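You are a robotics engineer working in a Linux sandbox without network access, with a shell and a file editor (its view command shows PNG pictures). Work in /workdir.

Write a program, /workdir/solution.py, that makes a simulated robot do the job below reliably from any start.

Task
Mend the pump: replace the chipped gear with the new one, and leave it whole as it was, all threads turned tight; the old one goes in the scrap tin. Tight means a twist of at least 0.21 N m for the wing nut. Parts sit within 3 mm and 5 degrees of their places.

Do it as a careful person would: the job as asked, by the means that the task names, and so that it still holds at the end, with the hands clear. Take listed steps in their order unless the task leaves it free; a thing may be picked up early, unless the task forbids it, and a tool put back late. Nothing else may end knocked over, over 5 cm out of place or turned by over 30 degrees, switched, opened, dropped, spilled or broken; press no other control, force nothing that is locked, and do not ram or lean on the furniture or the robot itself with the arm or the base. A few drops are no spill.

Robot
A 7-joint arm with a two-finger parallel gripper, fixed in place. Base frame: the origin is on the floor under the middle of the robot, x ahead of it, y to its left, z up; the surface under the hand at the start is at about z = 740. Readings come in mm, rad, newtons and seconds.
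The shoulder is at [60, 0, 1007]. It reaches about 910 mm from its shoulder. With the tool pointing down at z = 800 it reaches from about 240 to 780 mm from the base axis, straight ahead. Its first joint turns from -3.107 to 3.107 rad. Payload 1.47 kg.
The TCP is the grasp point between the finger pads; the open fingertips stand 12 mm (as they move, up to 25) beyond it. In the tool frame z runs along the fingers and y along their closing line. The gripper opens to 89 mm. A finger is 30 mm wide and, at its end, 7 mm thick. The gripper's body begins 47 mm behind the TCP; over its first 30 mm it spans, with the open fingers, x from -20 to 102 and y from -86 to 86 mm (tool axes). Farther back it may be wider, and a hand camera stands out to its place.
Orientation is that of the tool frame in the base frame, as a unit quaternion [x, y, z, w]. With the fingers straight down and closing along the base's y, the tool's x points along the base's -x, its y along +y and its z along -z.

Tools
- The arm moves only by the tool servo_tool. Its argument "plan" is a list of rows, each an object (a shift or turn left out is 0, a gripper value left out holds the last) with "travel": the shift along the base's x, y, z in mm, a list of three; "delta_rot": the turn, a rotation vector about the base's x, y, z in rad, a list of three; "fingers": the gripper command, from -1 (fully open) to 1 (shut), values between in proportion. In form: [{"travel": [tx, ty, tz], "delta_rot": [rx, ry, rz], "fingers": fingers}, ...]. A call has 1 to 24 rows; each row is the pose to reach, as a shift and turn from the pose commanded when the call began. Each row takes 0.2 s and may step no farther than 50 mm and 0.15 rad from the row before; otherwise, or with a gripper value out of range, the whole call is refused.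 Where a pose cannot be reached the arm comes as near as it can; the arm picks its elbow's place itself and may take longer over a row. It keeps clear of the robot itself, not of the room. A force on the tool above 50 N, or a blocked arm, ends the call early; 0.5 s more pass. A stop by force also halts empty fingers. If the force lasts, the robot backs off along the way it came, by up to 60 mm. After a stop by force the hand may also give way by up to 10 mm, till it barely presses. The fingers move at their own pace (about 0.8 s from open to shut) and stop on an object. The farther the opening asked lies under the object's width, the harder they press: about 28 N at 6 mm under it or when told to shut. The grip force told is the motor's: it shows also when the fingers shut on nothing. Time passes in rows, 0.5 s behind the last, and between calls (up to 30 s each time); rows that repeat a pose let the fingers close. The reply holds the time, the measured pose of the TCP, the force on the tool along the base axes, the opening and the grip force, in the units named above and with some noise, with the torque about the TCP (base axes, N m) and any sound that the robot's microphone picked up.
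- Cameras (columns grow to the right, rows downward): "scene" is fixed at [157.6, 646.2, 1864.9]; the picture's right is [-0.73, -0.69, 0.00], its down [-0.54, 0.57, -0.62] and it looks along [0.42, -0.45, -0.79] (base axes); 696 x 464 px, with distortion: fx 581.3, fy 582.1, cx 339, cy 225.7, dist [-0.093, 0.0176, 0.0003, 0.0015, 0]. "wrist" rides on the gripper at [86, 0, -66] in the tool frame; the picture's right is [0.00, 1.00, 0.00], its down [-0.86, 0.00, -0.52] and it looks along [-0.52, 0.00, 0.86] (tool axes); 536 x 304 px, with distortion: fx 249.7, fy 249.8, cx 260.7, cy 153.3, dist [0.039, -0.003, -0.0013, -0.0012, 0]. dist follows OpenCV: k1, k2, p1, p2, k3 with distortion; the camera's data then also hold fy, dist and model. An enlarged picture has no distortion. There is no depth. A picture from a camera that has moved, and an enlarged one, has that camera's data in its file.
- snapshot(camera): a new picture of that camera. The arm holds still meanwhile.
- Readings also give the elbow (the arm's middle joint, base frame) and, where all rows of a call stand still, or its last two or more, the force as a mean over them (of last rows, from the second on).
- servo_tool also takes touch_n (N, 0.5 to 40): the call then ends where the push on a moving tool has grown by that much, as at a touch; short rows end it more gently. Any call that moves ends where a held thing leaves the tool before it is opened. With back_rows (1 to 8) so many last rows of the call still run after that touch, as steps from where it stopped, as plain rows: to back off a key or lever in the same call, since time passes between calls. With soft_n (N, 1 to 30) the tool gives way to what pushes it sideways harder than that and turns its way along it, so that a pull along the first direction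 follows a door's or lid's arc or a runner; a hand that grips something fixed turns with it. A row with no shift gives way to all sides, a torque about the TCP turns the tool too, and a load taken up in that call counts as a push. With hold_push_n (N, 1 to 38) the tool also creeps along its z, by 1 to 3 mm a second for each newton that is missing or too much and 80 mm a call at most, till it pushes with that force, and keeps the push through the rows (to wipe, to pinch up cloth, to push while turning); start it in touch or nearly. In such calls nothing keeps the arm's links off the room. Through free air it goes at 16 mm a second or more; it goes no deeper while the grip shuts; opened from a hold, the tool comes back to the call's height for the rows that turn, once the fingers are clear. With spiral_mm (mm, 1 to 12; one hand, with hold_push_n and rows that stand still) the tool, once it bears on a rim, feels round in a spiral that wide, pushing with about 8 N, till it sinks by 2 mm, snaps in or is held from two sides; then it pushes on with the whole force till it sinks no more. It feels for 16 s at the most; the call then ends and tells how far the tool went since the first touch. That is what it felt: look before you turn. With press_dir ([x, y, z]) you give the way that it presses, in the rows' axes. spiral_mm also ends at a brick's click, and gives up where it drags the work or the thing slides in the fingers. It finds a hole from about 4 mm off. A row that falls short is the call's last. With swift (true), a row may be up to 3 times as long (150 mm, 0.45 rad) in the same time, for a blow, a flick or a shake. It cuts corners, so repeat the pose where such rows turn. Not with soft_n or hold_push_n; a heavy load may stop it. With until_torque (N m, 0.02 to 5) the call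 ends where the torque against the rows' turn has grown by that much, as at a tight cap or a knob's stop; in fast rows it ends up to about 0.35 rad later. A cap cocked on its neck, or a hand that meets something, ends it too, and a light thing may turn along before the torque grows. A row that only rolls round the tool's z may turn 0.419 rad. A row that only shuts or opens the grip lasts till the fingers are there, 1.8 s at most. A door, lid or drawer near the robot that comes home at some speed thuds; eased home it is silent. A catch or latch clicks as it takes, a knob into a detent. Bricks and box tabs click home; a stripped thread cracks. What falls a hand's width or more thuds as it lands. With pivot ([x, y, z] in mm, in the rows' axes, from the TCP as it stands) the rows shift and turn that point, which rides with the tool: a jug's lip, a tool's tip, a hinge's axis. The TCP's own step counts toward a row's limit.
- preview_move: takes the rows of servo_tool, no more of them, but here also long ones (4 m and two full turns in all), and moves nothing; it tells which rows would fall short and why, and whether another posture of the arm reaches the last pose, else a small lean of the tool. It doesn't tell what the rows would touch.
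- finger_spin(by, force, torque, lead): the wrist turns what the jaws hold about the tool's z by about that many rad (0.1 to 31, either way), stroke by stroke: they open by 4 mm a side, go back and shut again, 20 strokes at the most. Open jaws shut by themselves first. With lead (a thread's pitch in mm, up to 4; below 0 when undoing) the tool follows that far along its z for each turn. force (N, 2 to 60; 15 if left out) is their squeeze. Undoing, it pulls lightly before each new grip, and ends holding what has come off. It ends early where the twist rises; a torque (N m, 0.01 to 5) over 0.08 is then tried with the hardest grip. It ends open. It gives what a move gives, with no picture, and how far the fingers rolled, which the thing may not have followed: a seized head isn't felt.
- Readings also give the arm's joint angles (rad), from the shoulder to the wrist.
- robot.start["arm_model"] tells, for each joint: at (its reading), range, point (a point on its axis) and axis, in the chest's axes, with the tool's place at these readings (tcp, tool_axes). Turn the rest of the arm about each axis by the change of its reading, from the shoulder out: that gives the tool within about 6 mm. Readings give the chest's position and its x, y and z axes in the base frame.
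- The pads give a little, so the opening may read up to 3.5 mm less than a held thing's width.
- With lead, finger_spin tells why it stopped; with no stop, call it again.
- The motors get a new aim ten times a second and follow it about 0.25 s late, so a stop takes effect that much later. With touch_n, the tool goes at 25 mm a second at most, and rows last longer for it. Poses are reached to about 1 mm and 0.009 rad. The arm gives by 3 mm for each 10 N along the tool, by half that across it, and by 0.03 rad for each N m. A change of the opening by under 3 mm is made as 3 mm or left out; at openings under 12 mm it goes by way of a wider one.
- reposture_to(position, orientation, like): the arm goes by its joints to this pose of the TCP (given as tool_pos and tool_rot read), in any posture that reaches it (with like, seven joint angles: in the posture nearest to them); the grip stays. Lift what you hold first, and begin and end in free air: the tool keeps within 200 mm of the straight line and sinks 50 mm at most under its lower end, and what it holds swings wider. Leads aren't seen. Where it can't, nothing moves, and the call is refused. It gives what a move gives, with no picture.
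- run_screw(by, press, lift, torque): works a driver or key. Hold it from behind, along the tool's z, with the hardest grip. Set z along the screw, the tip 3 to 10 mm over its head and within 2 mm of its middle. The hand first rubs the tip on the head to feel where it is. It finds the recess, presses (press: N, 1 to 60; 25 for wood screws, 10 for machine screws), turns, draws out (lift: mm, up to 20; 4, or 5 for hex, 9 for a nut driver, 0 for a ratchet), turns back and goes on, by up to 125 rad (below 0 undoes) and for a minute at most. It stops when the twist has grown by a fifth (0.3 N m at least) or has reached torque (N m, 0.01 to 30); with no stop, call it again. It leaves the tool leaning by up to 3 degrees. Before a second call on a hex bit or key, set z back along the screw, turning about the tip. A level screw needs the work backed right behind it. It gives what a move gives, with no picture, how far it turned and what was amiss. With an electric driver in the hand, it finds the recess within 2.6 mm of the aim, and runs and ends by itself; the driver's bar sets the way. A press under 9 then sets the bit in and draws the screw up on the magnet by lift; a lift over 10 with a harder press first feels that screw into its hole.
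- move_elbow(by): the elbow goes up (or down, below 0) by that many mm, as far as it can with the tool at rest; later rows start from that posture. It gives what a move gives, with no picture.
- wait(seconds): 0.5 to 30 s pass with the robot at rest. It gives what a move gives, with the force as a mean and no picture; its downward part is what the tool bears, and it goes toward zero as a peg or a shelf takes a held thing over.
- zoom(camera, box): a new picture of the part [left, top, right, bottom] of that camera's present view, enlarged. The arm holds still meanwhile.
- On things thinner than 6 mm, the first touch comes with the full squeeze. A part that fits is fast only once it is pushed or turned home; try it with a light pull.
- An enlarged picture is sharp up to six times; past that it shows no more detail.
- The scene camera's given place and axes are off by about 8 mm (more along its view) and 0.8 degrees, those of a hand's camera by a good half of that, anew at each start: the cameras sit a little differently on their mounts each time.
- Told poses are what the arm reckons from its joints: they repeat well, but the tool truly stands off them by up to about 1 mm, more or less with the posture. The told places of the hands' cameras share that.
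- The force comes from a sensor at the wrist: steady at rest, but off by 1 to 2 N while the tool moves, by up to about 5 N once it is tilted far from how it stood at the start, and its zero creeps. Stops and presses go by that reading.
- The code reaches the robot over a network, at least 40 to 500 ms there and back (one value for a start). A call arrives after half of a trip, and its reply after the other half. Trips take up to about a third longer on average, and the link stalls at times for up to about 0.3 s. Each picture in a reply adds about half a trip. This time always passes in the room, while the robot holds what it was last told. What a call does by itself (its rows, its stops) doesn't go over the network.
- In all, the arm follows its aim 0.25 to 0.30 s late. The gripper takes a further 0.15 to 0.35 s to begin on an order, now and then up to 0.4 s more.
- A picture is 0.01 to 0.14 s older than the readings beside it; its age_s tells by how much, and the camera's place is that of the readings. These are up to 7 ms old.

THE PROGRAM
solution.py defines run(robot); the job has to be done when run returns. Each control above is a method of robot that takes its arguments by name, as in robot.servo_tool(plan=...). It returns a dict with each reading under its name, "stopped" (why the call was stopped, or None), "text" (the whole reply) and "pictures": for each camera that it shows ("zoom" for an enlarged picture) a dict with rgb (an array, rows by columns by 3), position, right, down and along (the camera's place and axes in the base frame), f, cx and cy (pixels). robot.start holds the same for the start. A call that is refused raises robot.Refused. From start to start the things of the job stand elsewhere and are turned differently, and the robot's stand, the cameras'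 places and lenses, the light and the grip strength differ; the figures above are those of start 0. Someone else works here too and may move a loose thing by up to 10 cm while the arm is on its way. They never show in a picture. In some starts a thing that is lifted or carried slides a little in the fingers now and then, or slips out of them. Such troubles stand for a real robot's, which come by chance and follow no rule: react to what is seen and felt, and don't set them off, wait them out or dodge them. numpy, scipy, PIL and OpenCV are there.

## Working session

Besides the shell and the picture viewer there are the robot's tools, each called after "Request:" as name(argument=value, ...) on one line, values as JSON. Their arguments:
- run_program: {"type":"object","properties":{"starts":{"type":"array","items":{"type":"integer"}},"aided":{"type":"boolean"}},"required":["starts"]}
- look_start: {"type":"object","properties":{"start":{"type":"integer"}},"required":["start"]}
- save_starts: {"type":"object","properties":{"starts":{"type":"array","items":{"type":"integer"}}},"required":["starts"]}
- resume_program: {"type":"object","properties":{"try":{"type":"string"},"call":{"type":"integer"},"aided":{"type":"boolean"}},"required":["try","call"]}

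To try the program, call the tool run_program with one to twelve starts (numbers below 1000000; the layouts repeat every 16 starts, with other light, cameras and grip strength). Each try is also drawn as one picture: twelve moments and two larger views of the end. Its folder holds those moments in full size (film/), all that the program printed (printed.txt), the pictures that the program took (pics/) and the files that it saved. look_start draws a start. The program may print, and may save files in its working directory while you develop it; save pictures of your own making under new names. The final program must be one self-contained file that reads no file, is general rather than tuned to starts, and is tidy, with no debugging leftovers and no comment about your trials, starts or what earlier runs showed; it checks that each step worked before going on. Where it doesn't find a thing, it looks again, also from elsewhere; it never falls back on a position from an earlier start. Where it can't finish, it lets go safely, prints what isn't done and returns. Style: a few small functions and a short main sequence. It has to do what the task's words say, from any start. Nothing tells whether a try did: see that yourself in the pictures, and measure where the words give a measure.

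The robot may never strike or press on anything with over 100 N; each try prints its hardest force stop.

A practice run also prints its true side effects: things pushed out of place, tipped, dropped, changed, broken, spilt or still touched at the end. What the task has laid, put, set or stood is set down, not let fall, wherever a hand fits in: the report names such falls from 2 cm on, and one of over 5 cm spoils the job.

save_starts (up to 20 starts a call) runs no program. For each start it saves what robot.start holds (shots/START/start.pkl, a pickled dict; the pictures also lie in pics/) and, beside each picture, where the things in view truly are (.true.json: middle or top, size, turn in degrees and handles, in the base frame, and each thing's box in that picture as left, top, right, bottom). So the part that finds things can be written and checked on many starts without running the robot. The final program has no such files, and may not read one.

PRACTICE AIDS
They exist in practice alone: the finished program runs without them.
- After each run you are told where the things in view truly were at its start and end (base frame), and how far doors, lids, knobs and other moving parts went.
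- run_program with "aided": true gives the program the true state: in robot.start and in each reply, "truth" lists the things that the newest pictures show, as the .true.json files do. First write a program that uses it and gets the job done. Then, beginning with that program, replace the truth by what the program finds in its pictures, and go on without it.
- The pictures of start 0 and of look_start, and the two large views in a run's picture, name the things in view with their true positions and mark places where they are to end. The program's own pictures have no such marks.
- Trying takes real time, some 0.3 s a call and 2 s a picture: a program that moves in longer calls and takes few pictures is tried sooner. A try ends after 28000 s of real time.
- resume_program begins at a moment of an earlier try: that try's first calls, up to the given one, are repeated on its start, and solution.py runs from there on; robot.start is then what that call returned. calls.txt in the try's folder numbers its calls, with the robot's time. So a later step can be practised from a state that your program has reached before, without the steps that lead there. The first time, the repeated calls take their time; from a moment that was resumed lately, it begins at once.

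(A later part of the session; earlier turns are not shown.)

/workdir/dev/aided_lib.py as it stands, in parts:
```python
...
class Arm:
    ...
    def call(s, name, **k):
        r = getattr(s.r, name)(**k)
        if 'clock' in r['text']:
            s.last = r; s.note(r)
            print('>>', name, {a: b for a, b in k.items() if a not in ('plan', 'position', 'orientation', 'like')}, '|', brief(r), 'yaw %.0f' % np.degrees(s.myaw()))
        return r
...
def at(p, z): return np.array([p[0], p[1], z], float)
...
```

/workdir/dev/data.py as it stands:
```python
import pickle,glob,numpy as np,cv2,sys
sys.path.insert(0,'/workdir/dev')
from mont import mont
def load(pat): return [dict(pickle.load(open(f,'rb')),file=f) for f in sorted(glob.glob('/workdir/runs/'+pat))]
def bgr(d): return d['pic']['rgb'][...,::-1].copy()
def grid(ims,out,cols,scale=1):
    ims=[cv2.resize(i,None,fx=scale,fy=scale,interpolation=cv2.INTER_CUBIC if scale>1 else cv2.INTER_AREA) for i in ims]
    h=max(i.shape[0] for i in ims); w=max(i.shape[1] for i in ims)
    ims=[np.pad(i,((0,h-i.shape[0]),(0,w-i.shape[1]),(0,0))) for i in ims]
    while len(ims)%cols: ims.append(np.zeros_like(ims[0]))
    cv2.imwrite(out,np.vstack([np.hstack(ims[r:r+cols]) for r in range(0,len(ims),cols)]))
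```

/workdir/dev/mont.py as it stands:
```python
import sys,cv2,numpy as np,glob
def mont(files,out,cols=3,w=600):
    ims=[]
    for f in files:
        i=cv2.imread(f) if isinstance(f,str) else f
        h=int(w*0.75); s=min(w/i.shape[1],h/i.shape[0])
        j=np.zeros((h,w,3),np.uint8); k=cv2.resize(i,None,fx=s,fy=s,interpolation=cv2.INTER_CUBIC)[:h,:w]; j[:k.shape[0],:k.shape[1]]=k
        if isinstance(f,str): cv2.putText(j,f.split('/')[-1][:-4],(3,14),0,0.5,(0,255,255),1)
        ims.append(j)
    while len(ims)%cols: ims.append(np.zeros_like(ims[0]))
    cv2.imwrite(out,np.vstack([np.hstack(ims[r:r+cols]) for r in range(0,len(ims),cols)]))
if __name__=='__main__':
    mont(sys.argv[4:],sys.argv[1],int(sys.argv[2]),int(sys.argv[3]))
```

View /workdir/dev/m1.png

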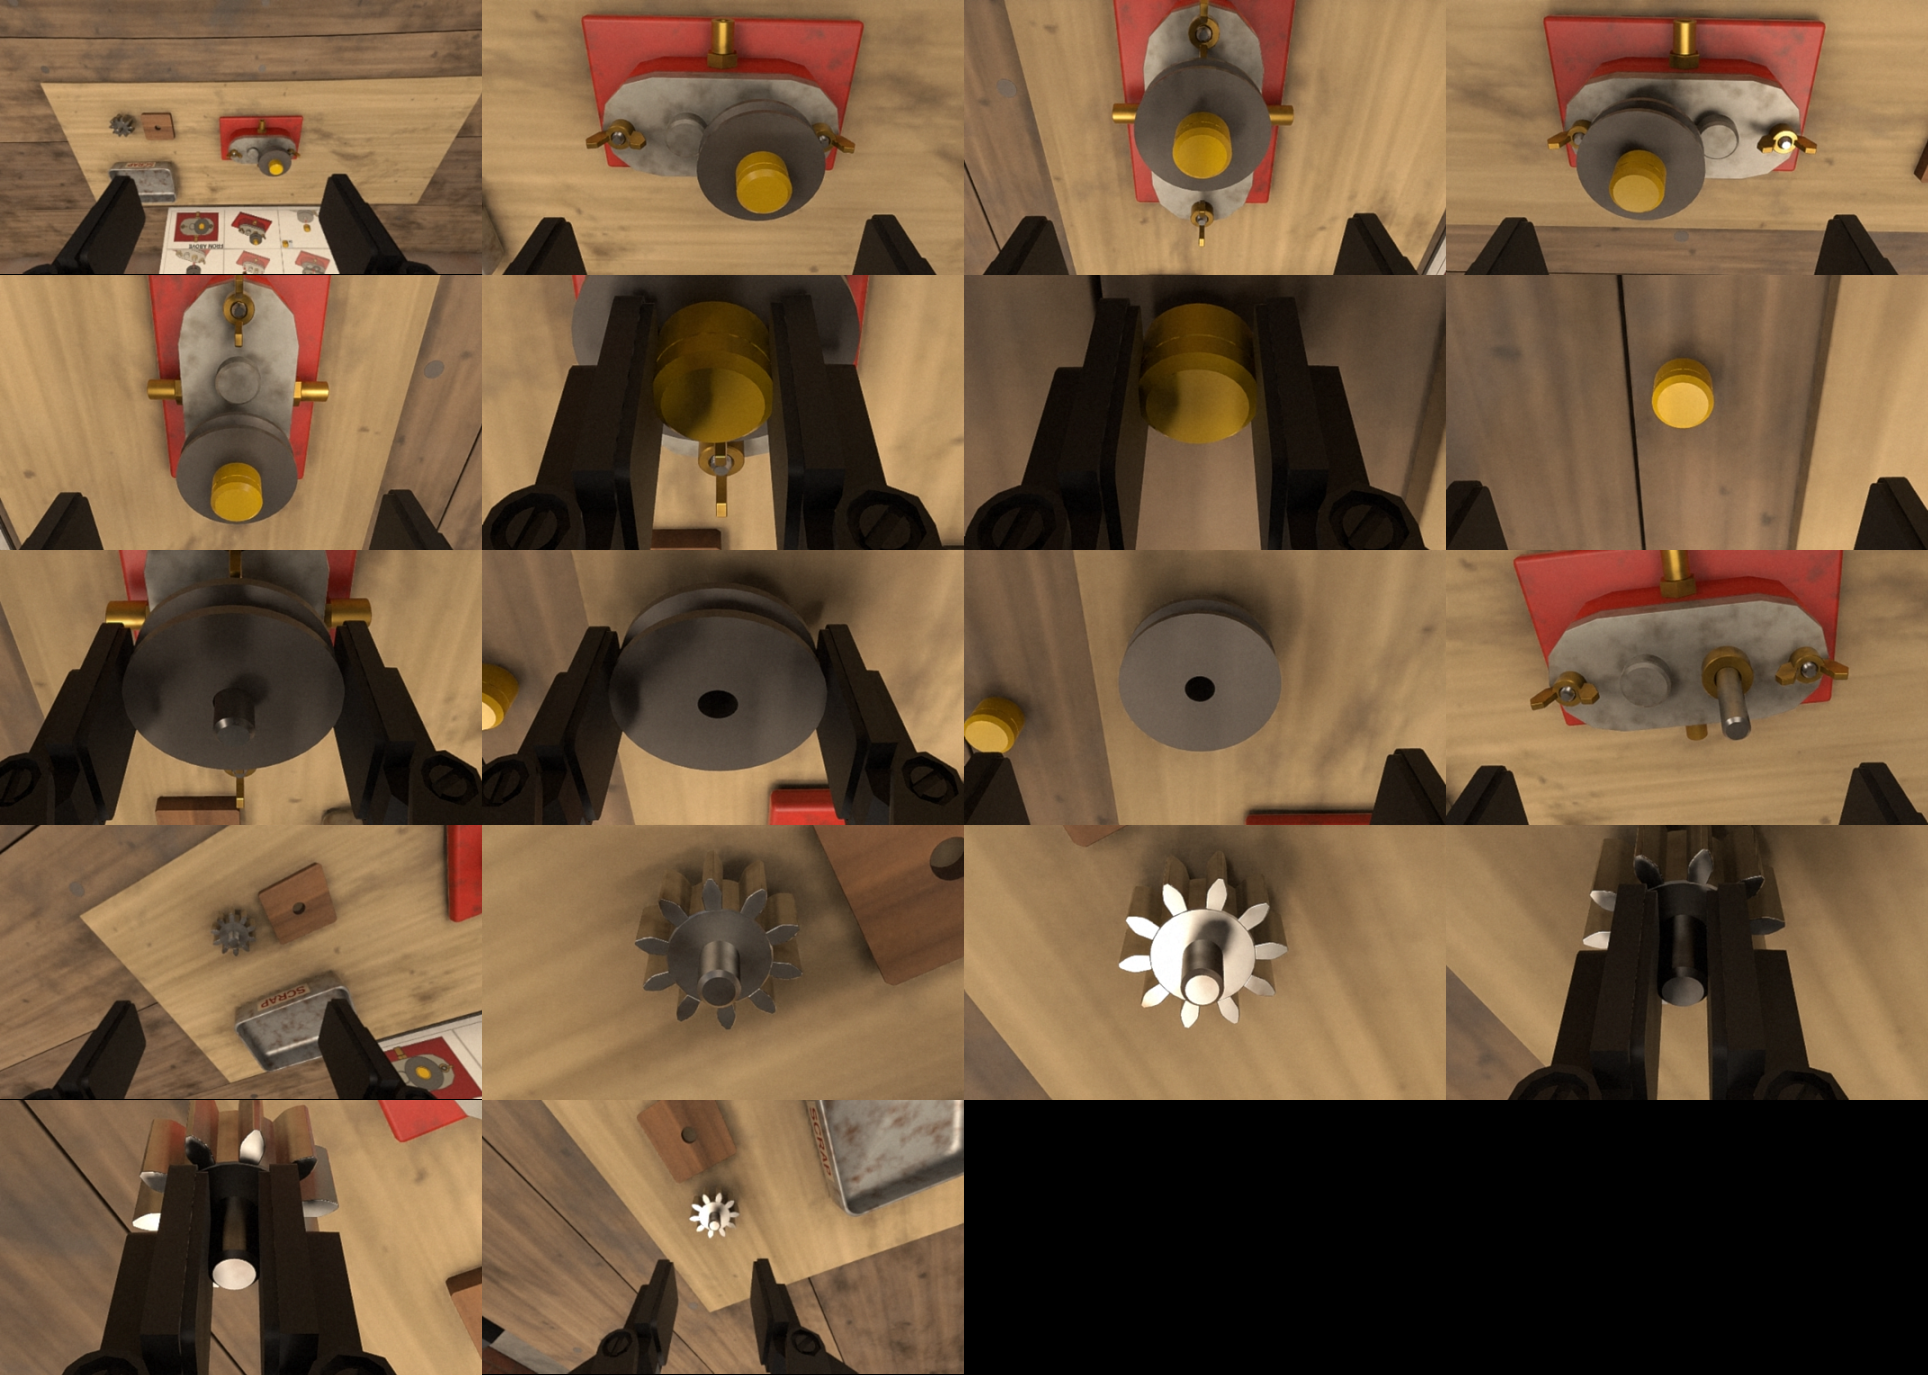

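```bash
cd /workdir; mkdir -p src; cat > src/geom.py <<'EOF'
import cv2
import numpy as np
from scipy.spatial import ConvexHull
from scipy.spatial.transform import Rotation

PI = np.pi
UP = np.array([0.0, 0.0, 1.0])


# ---------------------------------------------------------------- poses (4 x 4 matrices, mm and rad)

def pose(at=(0, 0, 0), yaw=0.0, turn=(0, 0, 0)):
    """Turned by yaw about z, then by the rotation vector turn, then shifted to at."""
    matrix = np.eye(4)
    matrix[:3, :3] = cv2.Rodrigues(np.array(turn, float))[0] @ cv2.Rodrigues(UP * yaw)[0]
    matrix[:3, 3] = at
    return matrix


def carry(matrix, points):
    return np.asarray(points, float) @ matrix[:3, :3].T + matrix[:3, 3]


def nudged(matrix, change):
    """The pose shifted by change[:3] and turned about its own origin by change[3:]."""
    result = pose(matrix[:3, 3] + change[:3], turn=change[3:])
    result[:3, :3] = result[:3, :3] @ matrix[:3, :3]
    return result


def yaw_of(matrix):
    return np.arctan2(matrix[1, 0] - matrix[0, 1], matrix[0, 0] + matrix[1, 1])


def tilt_of(matrix):
    return np.arccos(np.clip(matrix[2, 2], -1, 1))


def wrap(angle, period=2 * PI):
    return (angle + period / 2) % period - period / 2


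def unit(vector):
    return vector / (np.linalg.norm(vector, axis=-1, keepdims=True) + 1e-12)


def apart(a, b):
    """Level distance between two points."""
    return np.hypot(a[0] - b[0], a[1] - b[1])


# ---------------------------------------------------------------- shapes

def circle(radius, x=0.0, sides=32):
    angles = np.arange(sides) * 2 * PI / sides
    return np.c_[x + radius * np.cos(angles), radius * np.sin(angles)]


def mirrored(quarter):
    """A whole outline from its part in the first quadrant."""
    half = np.vstack([quarter, np.array(quarter)[::-1] * [-1, 1]])
    return np.vstack([half, -half])


def level(outline, z):
    return np.c_[outline, np.full(len(outline), float(z))]


def prism(outline, low, high):
    return np.vstack([level(outline, low), level(outline, high)])


def lathe(*profile, x=0.0):
    """A convex turned solid from its (radius, height) pairs."""
    return np.vstack([level(circle(radius, x), z) for radius, z in profile])


class Shape:
    """Points along the edges of convex solids, and along rims drawn on their level faces."""

    def __init__(self, solids, rims=(), spacing=1.0):
        self.solids, self.rims, self.planes, edges = list(solids), list(rims), [], []
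        for corners in self.solids:
            hull = ConvexHull(corners)
            self.planes.append(np.unique(hull.equations.round(5), axis=0))
            for face, neighbours in enumerate(hull.neighbors):
                for k, other in enumerate(neighbours):
                    normals = hull.equations[[face, other], :3]
                    if other > face and normals[0] @ normals[1] < 0.9999:
                        edges.append((*corners[np.delete(hull.simplices[face], k)], *normals))
        for rim, facing in self.rims:
            edges += [(a, b, UP * facing, UP * facing) for a, b in zip(rim, np.roll(rim, 1, axis=0))]
        samples = []
        for a, b, left, right in edges:
            count = max(1, round(np.linalg.norm(b - a) / spacing))
            samples += [(a + (b - a) * (i + 0.5) / count, unit(b - a), left, right) for i in range(count)]
        self.points, self.tangents, self.left, self.right = np.array(samples).transpose(1, 0, 2)
        bend = (self.left * self.right).sum(1)
        self.sharp = (bend < 0.8) | (bend > 0.99995)
        self.corners = np.vstack(self.solids)

    def hides(self, points, eye):
        """Which of the points lie behind this shape as seen from the eye, all in its own frame."""
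        hidden = np.zeros(len(points), bool)
        for planes in self.planes:
            start = points @ planes[:, :3].T + planes[:, 3] + 0.12
            rate = planes[:, :3] @ eye + planes[:, 3] + 0.12 - start
            meet = -start / np.where(rate == 0, 1e-9, rate)
            hidden |= np.where(rate < 0, meet, 0).max(1) < np.where(rate < 0, 1, meet).min(1)
        return hidden

    def outline(self, eye, most):
        """The edge points that show from the eye, with their tangents."""
        sight = unit(eye - self.points)
        left, right = (sight * self.left).sum(1), (sight * self.right).sum(1)
        drawn = np.flatnonzero(np.where(self.sharp, np.maximum(left, right) > 0, left * right < 0))
        drawn = drawn[np.linspace(0, len(drawn) - 1, min(most, len(drawn))).astype(int)]
        drawn = drawn[~self.hides(self.points[drawn], eye)]
        return self.points[drawn], self.tangents[drawn]


def joined(*placed, spacing=1.0):
    """One shape from (shape, pose) pairs."""
    solids = [carry(where, solid) for shape, where in placed for solid in shape.solids]
    rims = [(carry(where, rim), facing) for shape, where in placed for rim, facing in shape.rims]
    return Shape(solids, rims, spacing)
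EOF
cat > src/parts.py <<'EOF'
from geom import *
CAP = Shape([lathe((11, 0), (11, 14), (9, 16))], [(level(circle(5), 0), -1)])
PULLEY = Shape([lathe((11, 0), (11, 12)), lathe((28, 12), (28, 14), (20, 20)), lathe((20, 20), (28, 26), (28, 28))],
               [(level(circle(5.3), 28), 1), (level(circle(5.3), 0), -1)])
PLATE = mirrored([(63, 0), (60, 13), (52, 23), (40, 28), (34, 29)])
COVER = Shape([prism(PLATE, 0, 10), lathe((11, 10), (11, 20), x=18), lathe((10, 10), (10, 17), (9, 18), x=-18)])
BASE = Shape([prism(mirrored([(80, 52)]), 0, 10)])
FINGER = Shape([prism(mirrored([(15, 3.5)]) + [0, 3.5], -45, 0), prism(mirrored([(15, 7)]) + [0, 7], -60, -13)])
def reach(gap): return float(np.interp(gap, [0, 8, 14, 22, 30, 40, 56, 70, 89], [24.6, 25.1, 25.5, 25.5, 25.1, 24.3, 21.9, 19, 12.3]))
EOF
cat > src/vision.py <<'EOF'
from parts import *


# ---------------------------------------------------------------- seeing

inverse = np.linalg.inv
CAMERA = pose((86.5, 0, -65.7), PI / 2, (0, -np.arcsin(0.517), 0))     # the wrist camera in the tool frame


def camera_pose(picture):
    matrix = pose(picture["position"])
    axes = np.column_stack([picture[key] for key in ("right", "down", "along")])
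    matrix[:3, :3] = Rotation.from_matrix(axes).as_matrix()
    return matrix


class View:
    """A picture from the wrist camera, with its colour gradients and the fingers that stand in it."""

    def __init__(self, picture, mount, tool, gap):
        self.picture, self.tool, self.gap = picture, tool, gap
        self.told = camera_pose(picture)
        self.set_mount(mount)
        self.blockers = [(FINGER, tool @ pose((0, side * gap / 2, reach(gap)), PI / 2 - side * PI / 2))
                         for side in (1, -1)]
        red, green, blue = cv2.split(np.log(picture["rgb"].astype(np.float32) + 20))
        tones = cv2.merge([(red + green + blue) / 3, red - blue, 0.8 * (red + blue - 2 * green)])
        tones = cv2.GaussianBlur(tones, (0, 0), 1.0)
        dx, dy = (cv2.Sobel(tones, cv2.CV_32F, k, 1 - k, scale=1 / 8) for k in (1, 0))
        self.tensor = cv2.merge([(dx * dx).sum(2), (dx * dy).sum(2), (dy * dy).sum(2)])
        self.grain = 2.5 * np.sqrt(np.median(self.tensor[..., 0] + self.tensor[..., 2])) + 0.004

    def set_mount(self, mount):
        self.camera = self.told @ mount
        self.eye = self.camera[:3, 3]

    def project(self, points, camera=None):
        camera = self.camera if camera is None else camera
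        local = (points - camera[:3, 3]) @ camera[:3, :3]
        flat = local[..., :2] / np.maximum(local[..., 2:], 1)
        return flat * self.picture["f"] + [self.picture["cx"], self.picture["cy"]]

    def rays(self, pixels):
        flat = (np.asarray(pixels, float) - [self.picture["cx"], self.picture["cy"]]) / self.picture["f"]
        return np.concatenate([flat, np.ones_like(flat[..., :1])], -1) @ self.camera[:3, :3].T

    def on_level(self, pixels, z):
        rays = self.rays(pixels)
        return self.eye + rays * (z - self.eye[2]) / np.minimum(rays[..., 2:], -0.05)

    def scale(self, point):
        """Pixels per mm at that point."""
        return self.picture["f"] / max((point - self.eye) @ self.camera[:3, 2], 1)

    def edges(self, shape, where, most, blockers=()):
        """The shape's visible edge points (its own frame), their pixels and their normals in the picture."""
        points, tangents = shape.outline(carry(inverse(where), self.eye), most)
        placed = carry(where, points)
        pixels = self.project(placed)
        keep = ((pixels > 2) & (pixels < np.array(self.tensor.shape[1::-1]) - 3)).all(1)
        for other, other_pose in [*self.blockers, *blockers]:
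            back = inverse(other_pose)
            keep &= ~other.hides(carry(back, placed), carry(back, self.eye))
        along = self.project(carry(where, points + 0.1 * tangents)) - pixels
        return points[keep], pixels[keep], unit(along[keep])[:, ::-1] * [1, -1]

    def strength(self, tensor, normals):
        """Gradient across the normals, and from 0 to 1 how much that looks like an edge."""
        nx, ny = normals[..., 0], normals[..., 1]
        across = np.maximum(tensor[..., 0] * nx * nx + 2 * tensor[..., 1] * nx * ny + tensor[..., 2] * ny * ny, 0)
        share = across / (tensor[..., 0] + tensor[..., 2] + 1e-9)
        return np.sqrt(across), share ** 3 * across / (across + self.grain ** 2)

    def match(self, pixels, normals, spread):
        """For each edge point the offset along its normal to the likeliest edge, and that edge's quality."""
        steps = np.arange(-int(2.5 * spread + 2), int(2.5 * spread + 2) + 1)
        line = (pixels[:, None] + steps[:, None] * normals[:, None]).astype(np.float32)
        slope, quality = self.strength(cv2.remap(self.tensor, line, None, cv2.INTER_LINEAR), normals[:, None])
        before, here, after = slope[:, :-2], slope[:, 1:-1], slope[:, 2:]
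        offsets = steps[1:-1] + 0.5 * (after - before) / np.maximum(2 * here - before - after, 1e-9)
        quality = np.where((here >= before) & (here > after), quality[:, 1:-1], 0)
        best = (quality * np.sqrt(here) * np.exp(-0.5 * (steps[1:-1] / spread) ** 2)).argmax(1)
        rows = np.arange(len(best))
        return np.clip(offsets[rows, best], steps[0], steps[-1]), quality[rows, best]


def score(shape, where, views, blockers=()):
    """From 0 to 1: how much of the shape's outline the views show at that pose."""
    hits = []
    for view in views:
        _, pixels, normals = view.edges(shape, where, 900, blockers)
        if len(pixels):
            spread = max(1.0, 0.4 * view.scale(where[:3, 3]))
            offsets, quality = view.match(pixels, normals, spread)
            hits += list(quality * np.exp(-0.5 * (offsets / spread) ** 2))
    return np.sum(hits) / max(len(hits), 40)


def fit(shape, where, views, freedom, spreads=(3, 2, 1.2, 0.8, 0.5, 0.4), blockers=(), mount=None, most=900):
    """Pull the shape's edges onto the pictures' edges. freedom holds the expected error of its pose
    (three shifts, three turns); with a mount, the camera's pose on the hand is refined as well."""
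    freedom = np.r_[freedom, [6, 6, 6, 0.02, 0.02, 0.02] if mount is not None else []]
    total = np.zeros(len(freedom))
    free = np.flatnonzero(freedom)

    def state(change):
        return nudged(where, change[:6]), None if mount is None else mount @ pose(change[6:9], turn=change[9:])

    for spread in spreads:
        pairs = []
        for view in views:
            points, pixels, normals = view.edges(shape, state(total)[0], most, blockers)
            if len(points):
                px = max(spread * view.scale(where[:3, 3]), 1.0)
                offsets, quality = view.match(pixels, normals, px)
                pairs.append((view, points, normals, (pixels * normals).sum(1) + offsets, quality, px))
        if not pairs:
            break

        def misfit(change):
            placed, on_hand = state(change)
            return np.concatenate([
                ((view.project(carry(placed, points), None if mount is None else view.told @ on_hand) * normals).sum(1)
                 - aims) / px for view, points, normals, aims, _, px in pairs])

        quality = np.concatenate([pair[4] for pair in pairs])
        error = misfit(total)
        slopes = np.column_stack([(misfit(total + 1e-3 * freedom * (np.arange(len(total)) == k)) - error) * 1e3
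                                  for k in free])
        step = np.zeros(len(free))
        for _ in range(4):
            weighted = slopes.T * (0.3 * quality / (1 + 4 * (error + slopes @ step) ** 2))
            step = -np.linalg.solve(weighted @ slopes + np.eye(len(free)), weighted @ error + total[free] / freedom[free])
        total[free] += step * freedom[free]
        if mount is not None:
            for view in views:
                view.set_mount(state(total)[1])
    return state(total) if mount is not None else state(total)[0]
EOF
cat >> dev/data.py <<'EOF'
sys.path.insert(0,'/workdir/src')
from scipy.spatial.transform import Rotation
def toolpose(last):
    T=np.eye(4); T[:3,:3]=Rotation.from_quat(last['tool_rot']).as_matrix(); T[:3,3]=last['tool_pos']; return T
def undist(pic):
    if pic.get('dist') is None: return pic
    K=np.array([[pic['f'],0,pic['cx']],[0,pic['fy'],pic['cy']],[0,0,1]]); K2=K.copy(); K2[1,1]=pic['f']
    return dict(pic,rgb=cv2.undistort(pic['rgb'],K,np.array(pic['dist']),None,K2),dist=None)
def mkview(V,d,mount=None):
    return V.View(undist(d['pic']),np.eye(4) if mount is None else mount,toolpose(d['last']),d['last']['finger_gap'])
def draw(view,items,scale=2,blockers=()):
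    im=cv2.resize(view.picture['rgb'][...,::-1],None,fx=scale,fy=scale,interpolation=cv2.INTER_CUBIC)
    for shape,where in items:
        _,px,_=view.edges(shape,where,4000,blockers)
        for u,v in (px+.5)*scale-.5: cv2.circle(im,(int(round(u*4)),int(round(v*4))),3,(0,255,0),-1,cv2.LINE_AA,2)
    return im
def tr(d,name): return [t for t in d['truth'] if t['name']==name]
def rectify(view,where,z,half,ppm=8):
    x,y=np.meshgrid(np.arange(-half[0]*ppm,half[0]*ppm)/ppm,np.arange(-half[1]*ppm,half[1]*ppm)/ppm)
    P=np.stack([x,y,np.full_like(x,z)],-1)@where[:3,:3].T+where[:3,3]
    im=cv2.remap(view.picture['rgb'][...,::-1].copy(),view.project(P).astype(np.float32),None,cv2.INTER_CUBIC)
    g=im.copy()
    for k in range(-half[0]//5*5,half[0],5): cv2.line(g,(int((k+half[0])*ppm),0),(int((k+half[0])*ppm),9999),(255,255,0) if k%10==0 else (255,0,0),1); cv2.putText(im,str(k),(int((k+half[0])*ppm),12),0,.35,(255,255,255)) if k%10==0 else 0
    for k in range(-half[1]//5*5,half[1],5): cv2.line(g,(0,int((k+half[1])*ppm)),(9999,int((k+half[1])*ppm)),(255,255,0) if k%10==0 else (255,0,0),1); cv2.putText(im,str(k),(0,int((k+half[1])*ppm)),0,.35,(255,255,255)) if k%10==0 else 0
    return cv2.addWeighted(im,.75,g,.25,0)
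EOF
cat > dev/t1.py <<'EOF'
from data import *
import vision as V, time
from vision import *
PUMP=joined((BASE,pose()),(COVER,pose((0,0,42))),(PULLEY,pose((18,0,62))),(CAP,pose((18,0,91))))
ds=load('012_start48/*cal.pkl'); vs=[mkview(V,d) for d in ds]
c=tr(ds[0],'pump cover')[0]['centre']; W=pose((c[0],c[1],752),PI/2)
t=time.time()
W2,M=fit(PUMP,W,vs,[5,5,0,0,0,.05],spreads=(5,4,3,2,1.5,1,.7,.5,.4),mount=np.eye(4),most=2000)
print(time.time()-t,W2[:3,3],np.degrees(yaw_of(W2)),M[:3,3],np.degrees(Rotation.from_matrix(M[:3,:3]).as_rotvec()),score(PUMP,W2,vs))
grid([draw(v,[(PUMP,W2)],1.8) for v in vs],'m1.png',2)
grid([rectify(v,W2,52,(70,35),7) for v in vs],'m2.png',2)
EOF
cd dev; python3 t1.py
```

```text
0.3417088985443115 [585.50986748 179.96940882 752.        ] 91.20435926396603 [ 1.38357309  7.54315207 -1.23944909] [ 0.81645992 -0.01048243 -0.24101177] 0.39792506550871376
```

View /workdir/dev/m1.png

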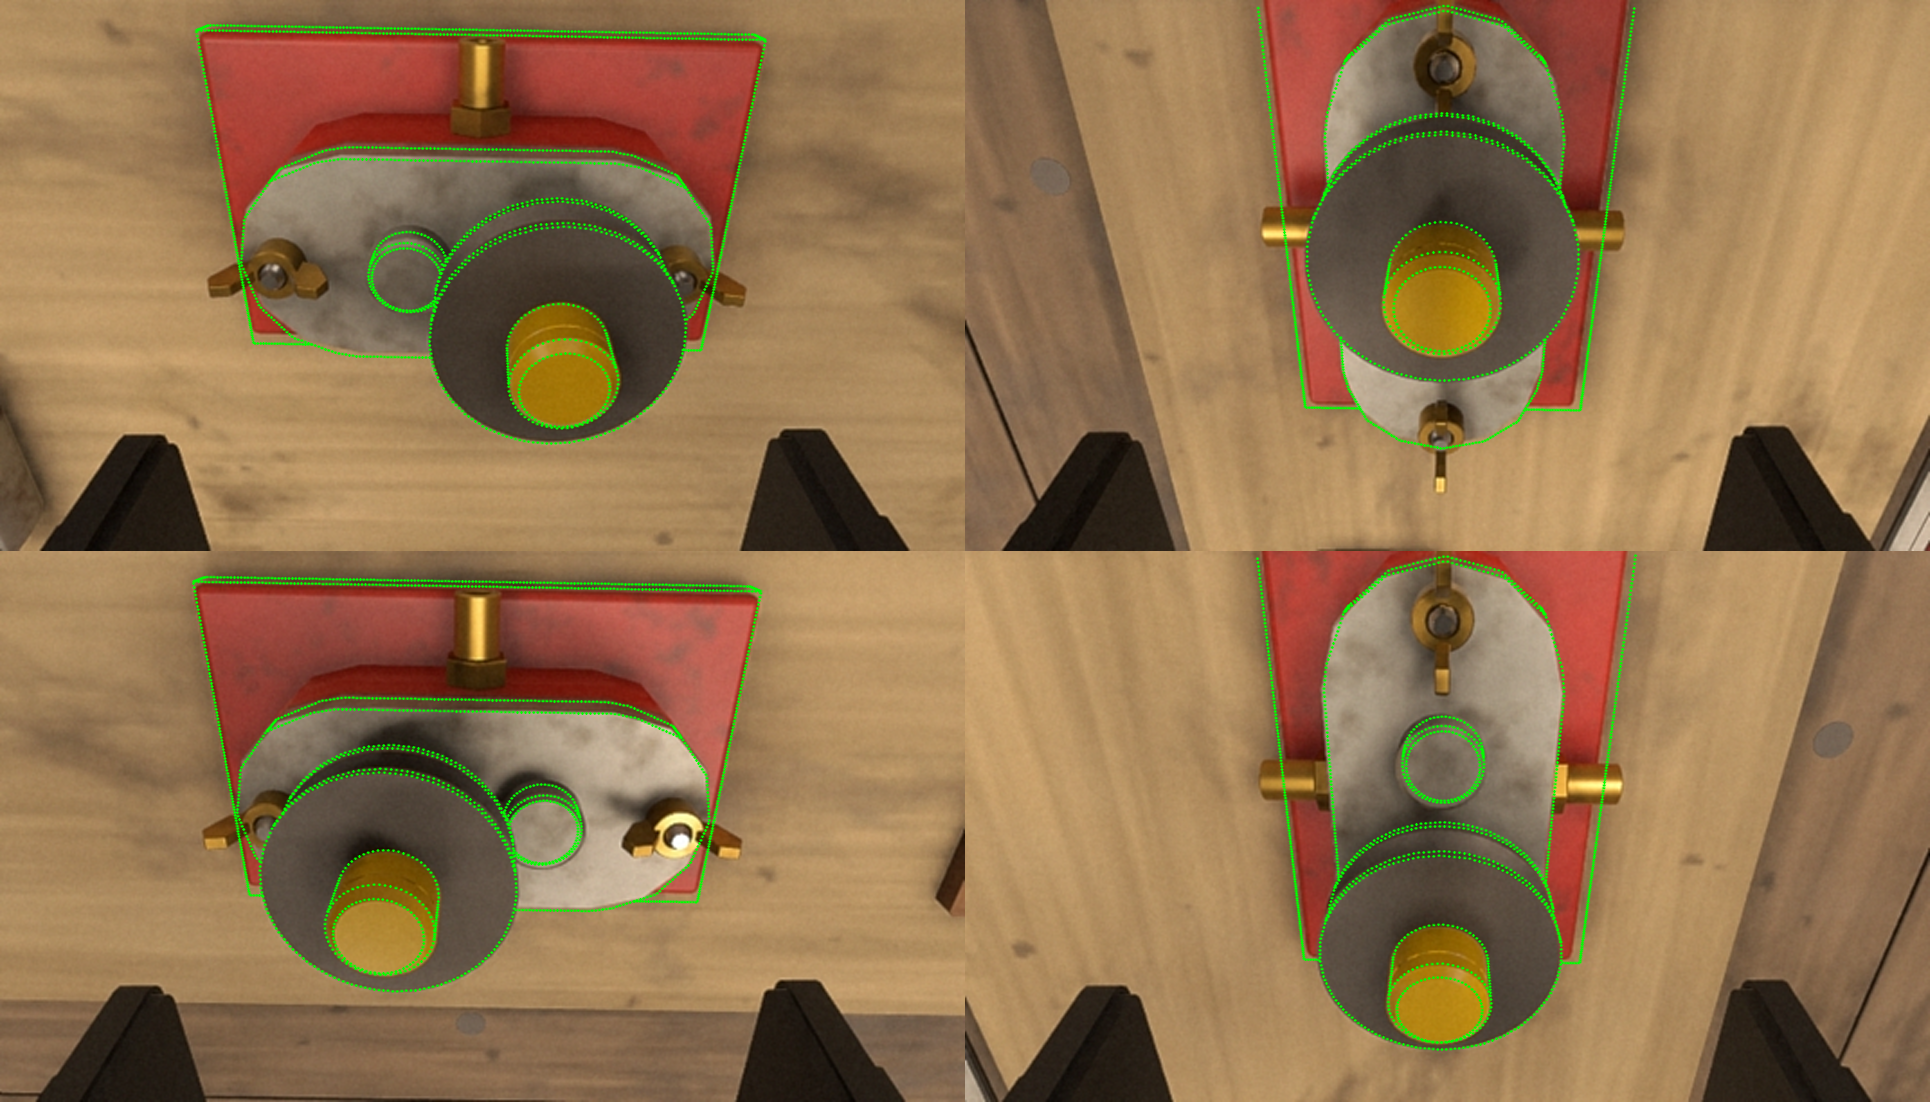

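```bash
cd /workdir; ls -la . dev src runs | head -120
```

```text
.:
total 44
drwxr-xr-x  8 agent agent 4096 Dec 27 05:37 .
drwxr-xr-x 22 root  root  4096 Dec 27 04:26 ..
drwxr-xr-x  2 agent agent 4096 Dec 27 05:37 dev
drwxr-xr-x  2 agent agent 4096 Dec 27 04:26 pics
drwxr-xr-x 23 agent agent 4096 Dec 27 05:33 runs
drwxr-xr-x 34 agent agent 4096 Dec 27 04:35 shots
-rw-r--r--  1 agent agent 8205 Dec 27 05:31 solution.py
drwxr-xr-x  2 agent agent 4096 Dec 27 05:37 src
drwxr-xr-x  3 agent agent 4096 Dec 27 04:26 start0

dev:
total 11108
drwxr-xr-x 2 agent agent    4096 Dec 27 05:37 .
drwxr-xr-x 8 agent agent    4096 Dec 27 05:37 ..
-rw-r--r-- 1 agent agent    7271 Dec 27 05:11 aided.py
-rw-r--r-- 1 agent agent    6265 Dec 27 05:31 aided_lib.py
-rw-r--r-- 1 agent agent 3945120 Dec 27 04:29 all_scene.png
-rw-r--r-- 1 agent agent 2719606 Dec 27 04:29 all_wrist.png
-rw-r--r-- 1 agent agent    4201 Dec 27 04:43 base.py
-rw-r--r-- 1 agent agent    2593 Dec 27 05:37 data.py
-rw-r--r-- 1 agent agent 2542029 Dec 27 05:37 m1.png
-rw-r--r-- 1 agent agent 2113429 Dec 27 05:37 m2.png
-rw-r--r-- 1 agent agent     701 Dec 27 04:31 mont.py
-rwxr-xr-x 1 agent agent     305 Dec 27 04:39 show.sh
-rw-r--r-- 1 agent agent     648 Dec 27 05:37 t1.py

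runs:
total 92
drwxr-xr-x 23 agent agent 4096 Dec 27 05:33 .
drwxr-xr-x  8 agent agent 4096 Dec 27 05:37 ..
drwxr-xr-x  3 agent agent 4096 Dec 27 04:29 002_start1
drwxr-xr-x  4 agent agent 4096 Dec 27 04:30 003_start1
drwxr-xr-x  4 agent agent 4096 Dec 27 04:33 004_start1
drwxr-xr-x  4 agent agent 4096 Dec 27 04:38 006_start1
drwxr-xr-x  4 agent agent 4096 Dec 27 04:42 007_start1
drwxr-xr-x  4 agent agent 4096 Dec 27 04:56 008_start1
drwxr-xr-x  4 agent agent 4096 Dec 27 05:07 009_start1
drwxr-xr-x  4 agent agent 4096 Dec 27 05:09 010_start1
drwxr-xr-x  4 agent agent 4096 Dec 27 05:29 011_start0
drwxr-xr-x  4 agent agent 4096 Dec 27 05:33 012_start33
drwxr-xr-x  4 agent agent 4096 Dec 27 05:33 012_start34
drwxr-xr-x  4 agent agent 4096 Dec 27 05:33 012_start36
drwxr-xr-x  4 agent agent 4096 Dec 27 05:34 012_start38
drwxr-xr-x  4 agent agent 4096 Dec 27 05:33 012_start39
drwxr-xr-x  4 agent agent 4096 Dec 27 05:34 012_start40
drwxr-xr-x  4 agent agent 4096 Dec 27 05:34 012_start43
drwxr-xr-x  4 agent agent 4096 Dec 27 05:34 012_start44
drwxr-xr-x  4 agent agent 4096 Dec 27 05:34 012_start45
drwxr-xr-x  4 agent agent 4096 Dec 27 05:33 012_start46
drwxr-xr-x  4 agent agent 4096 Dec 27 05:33 012_start47
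drwxr-xr-x  4 agent agent 4096 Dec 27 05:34 012_start48

src:
total 28
drwxr-xr-x 2 agent agent 4096 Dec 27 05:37 .
drwxr-xr-x 8 agent agent 4096 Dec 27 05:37 ..
-rw-r--r-- 1 agent agent 4889 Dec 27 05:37 geom.py
-rw-r--r-- 1 agent agent  769 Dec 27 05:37 parts.py
-rw-r--r-- 1 agent agent 7117 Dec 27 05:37 vision.py
```

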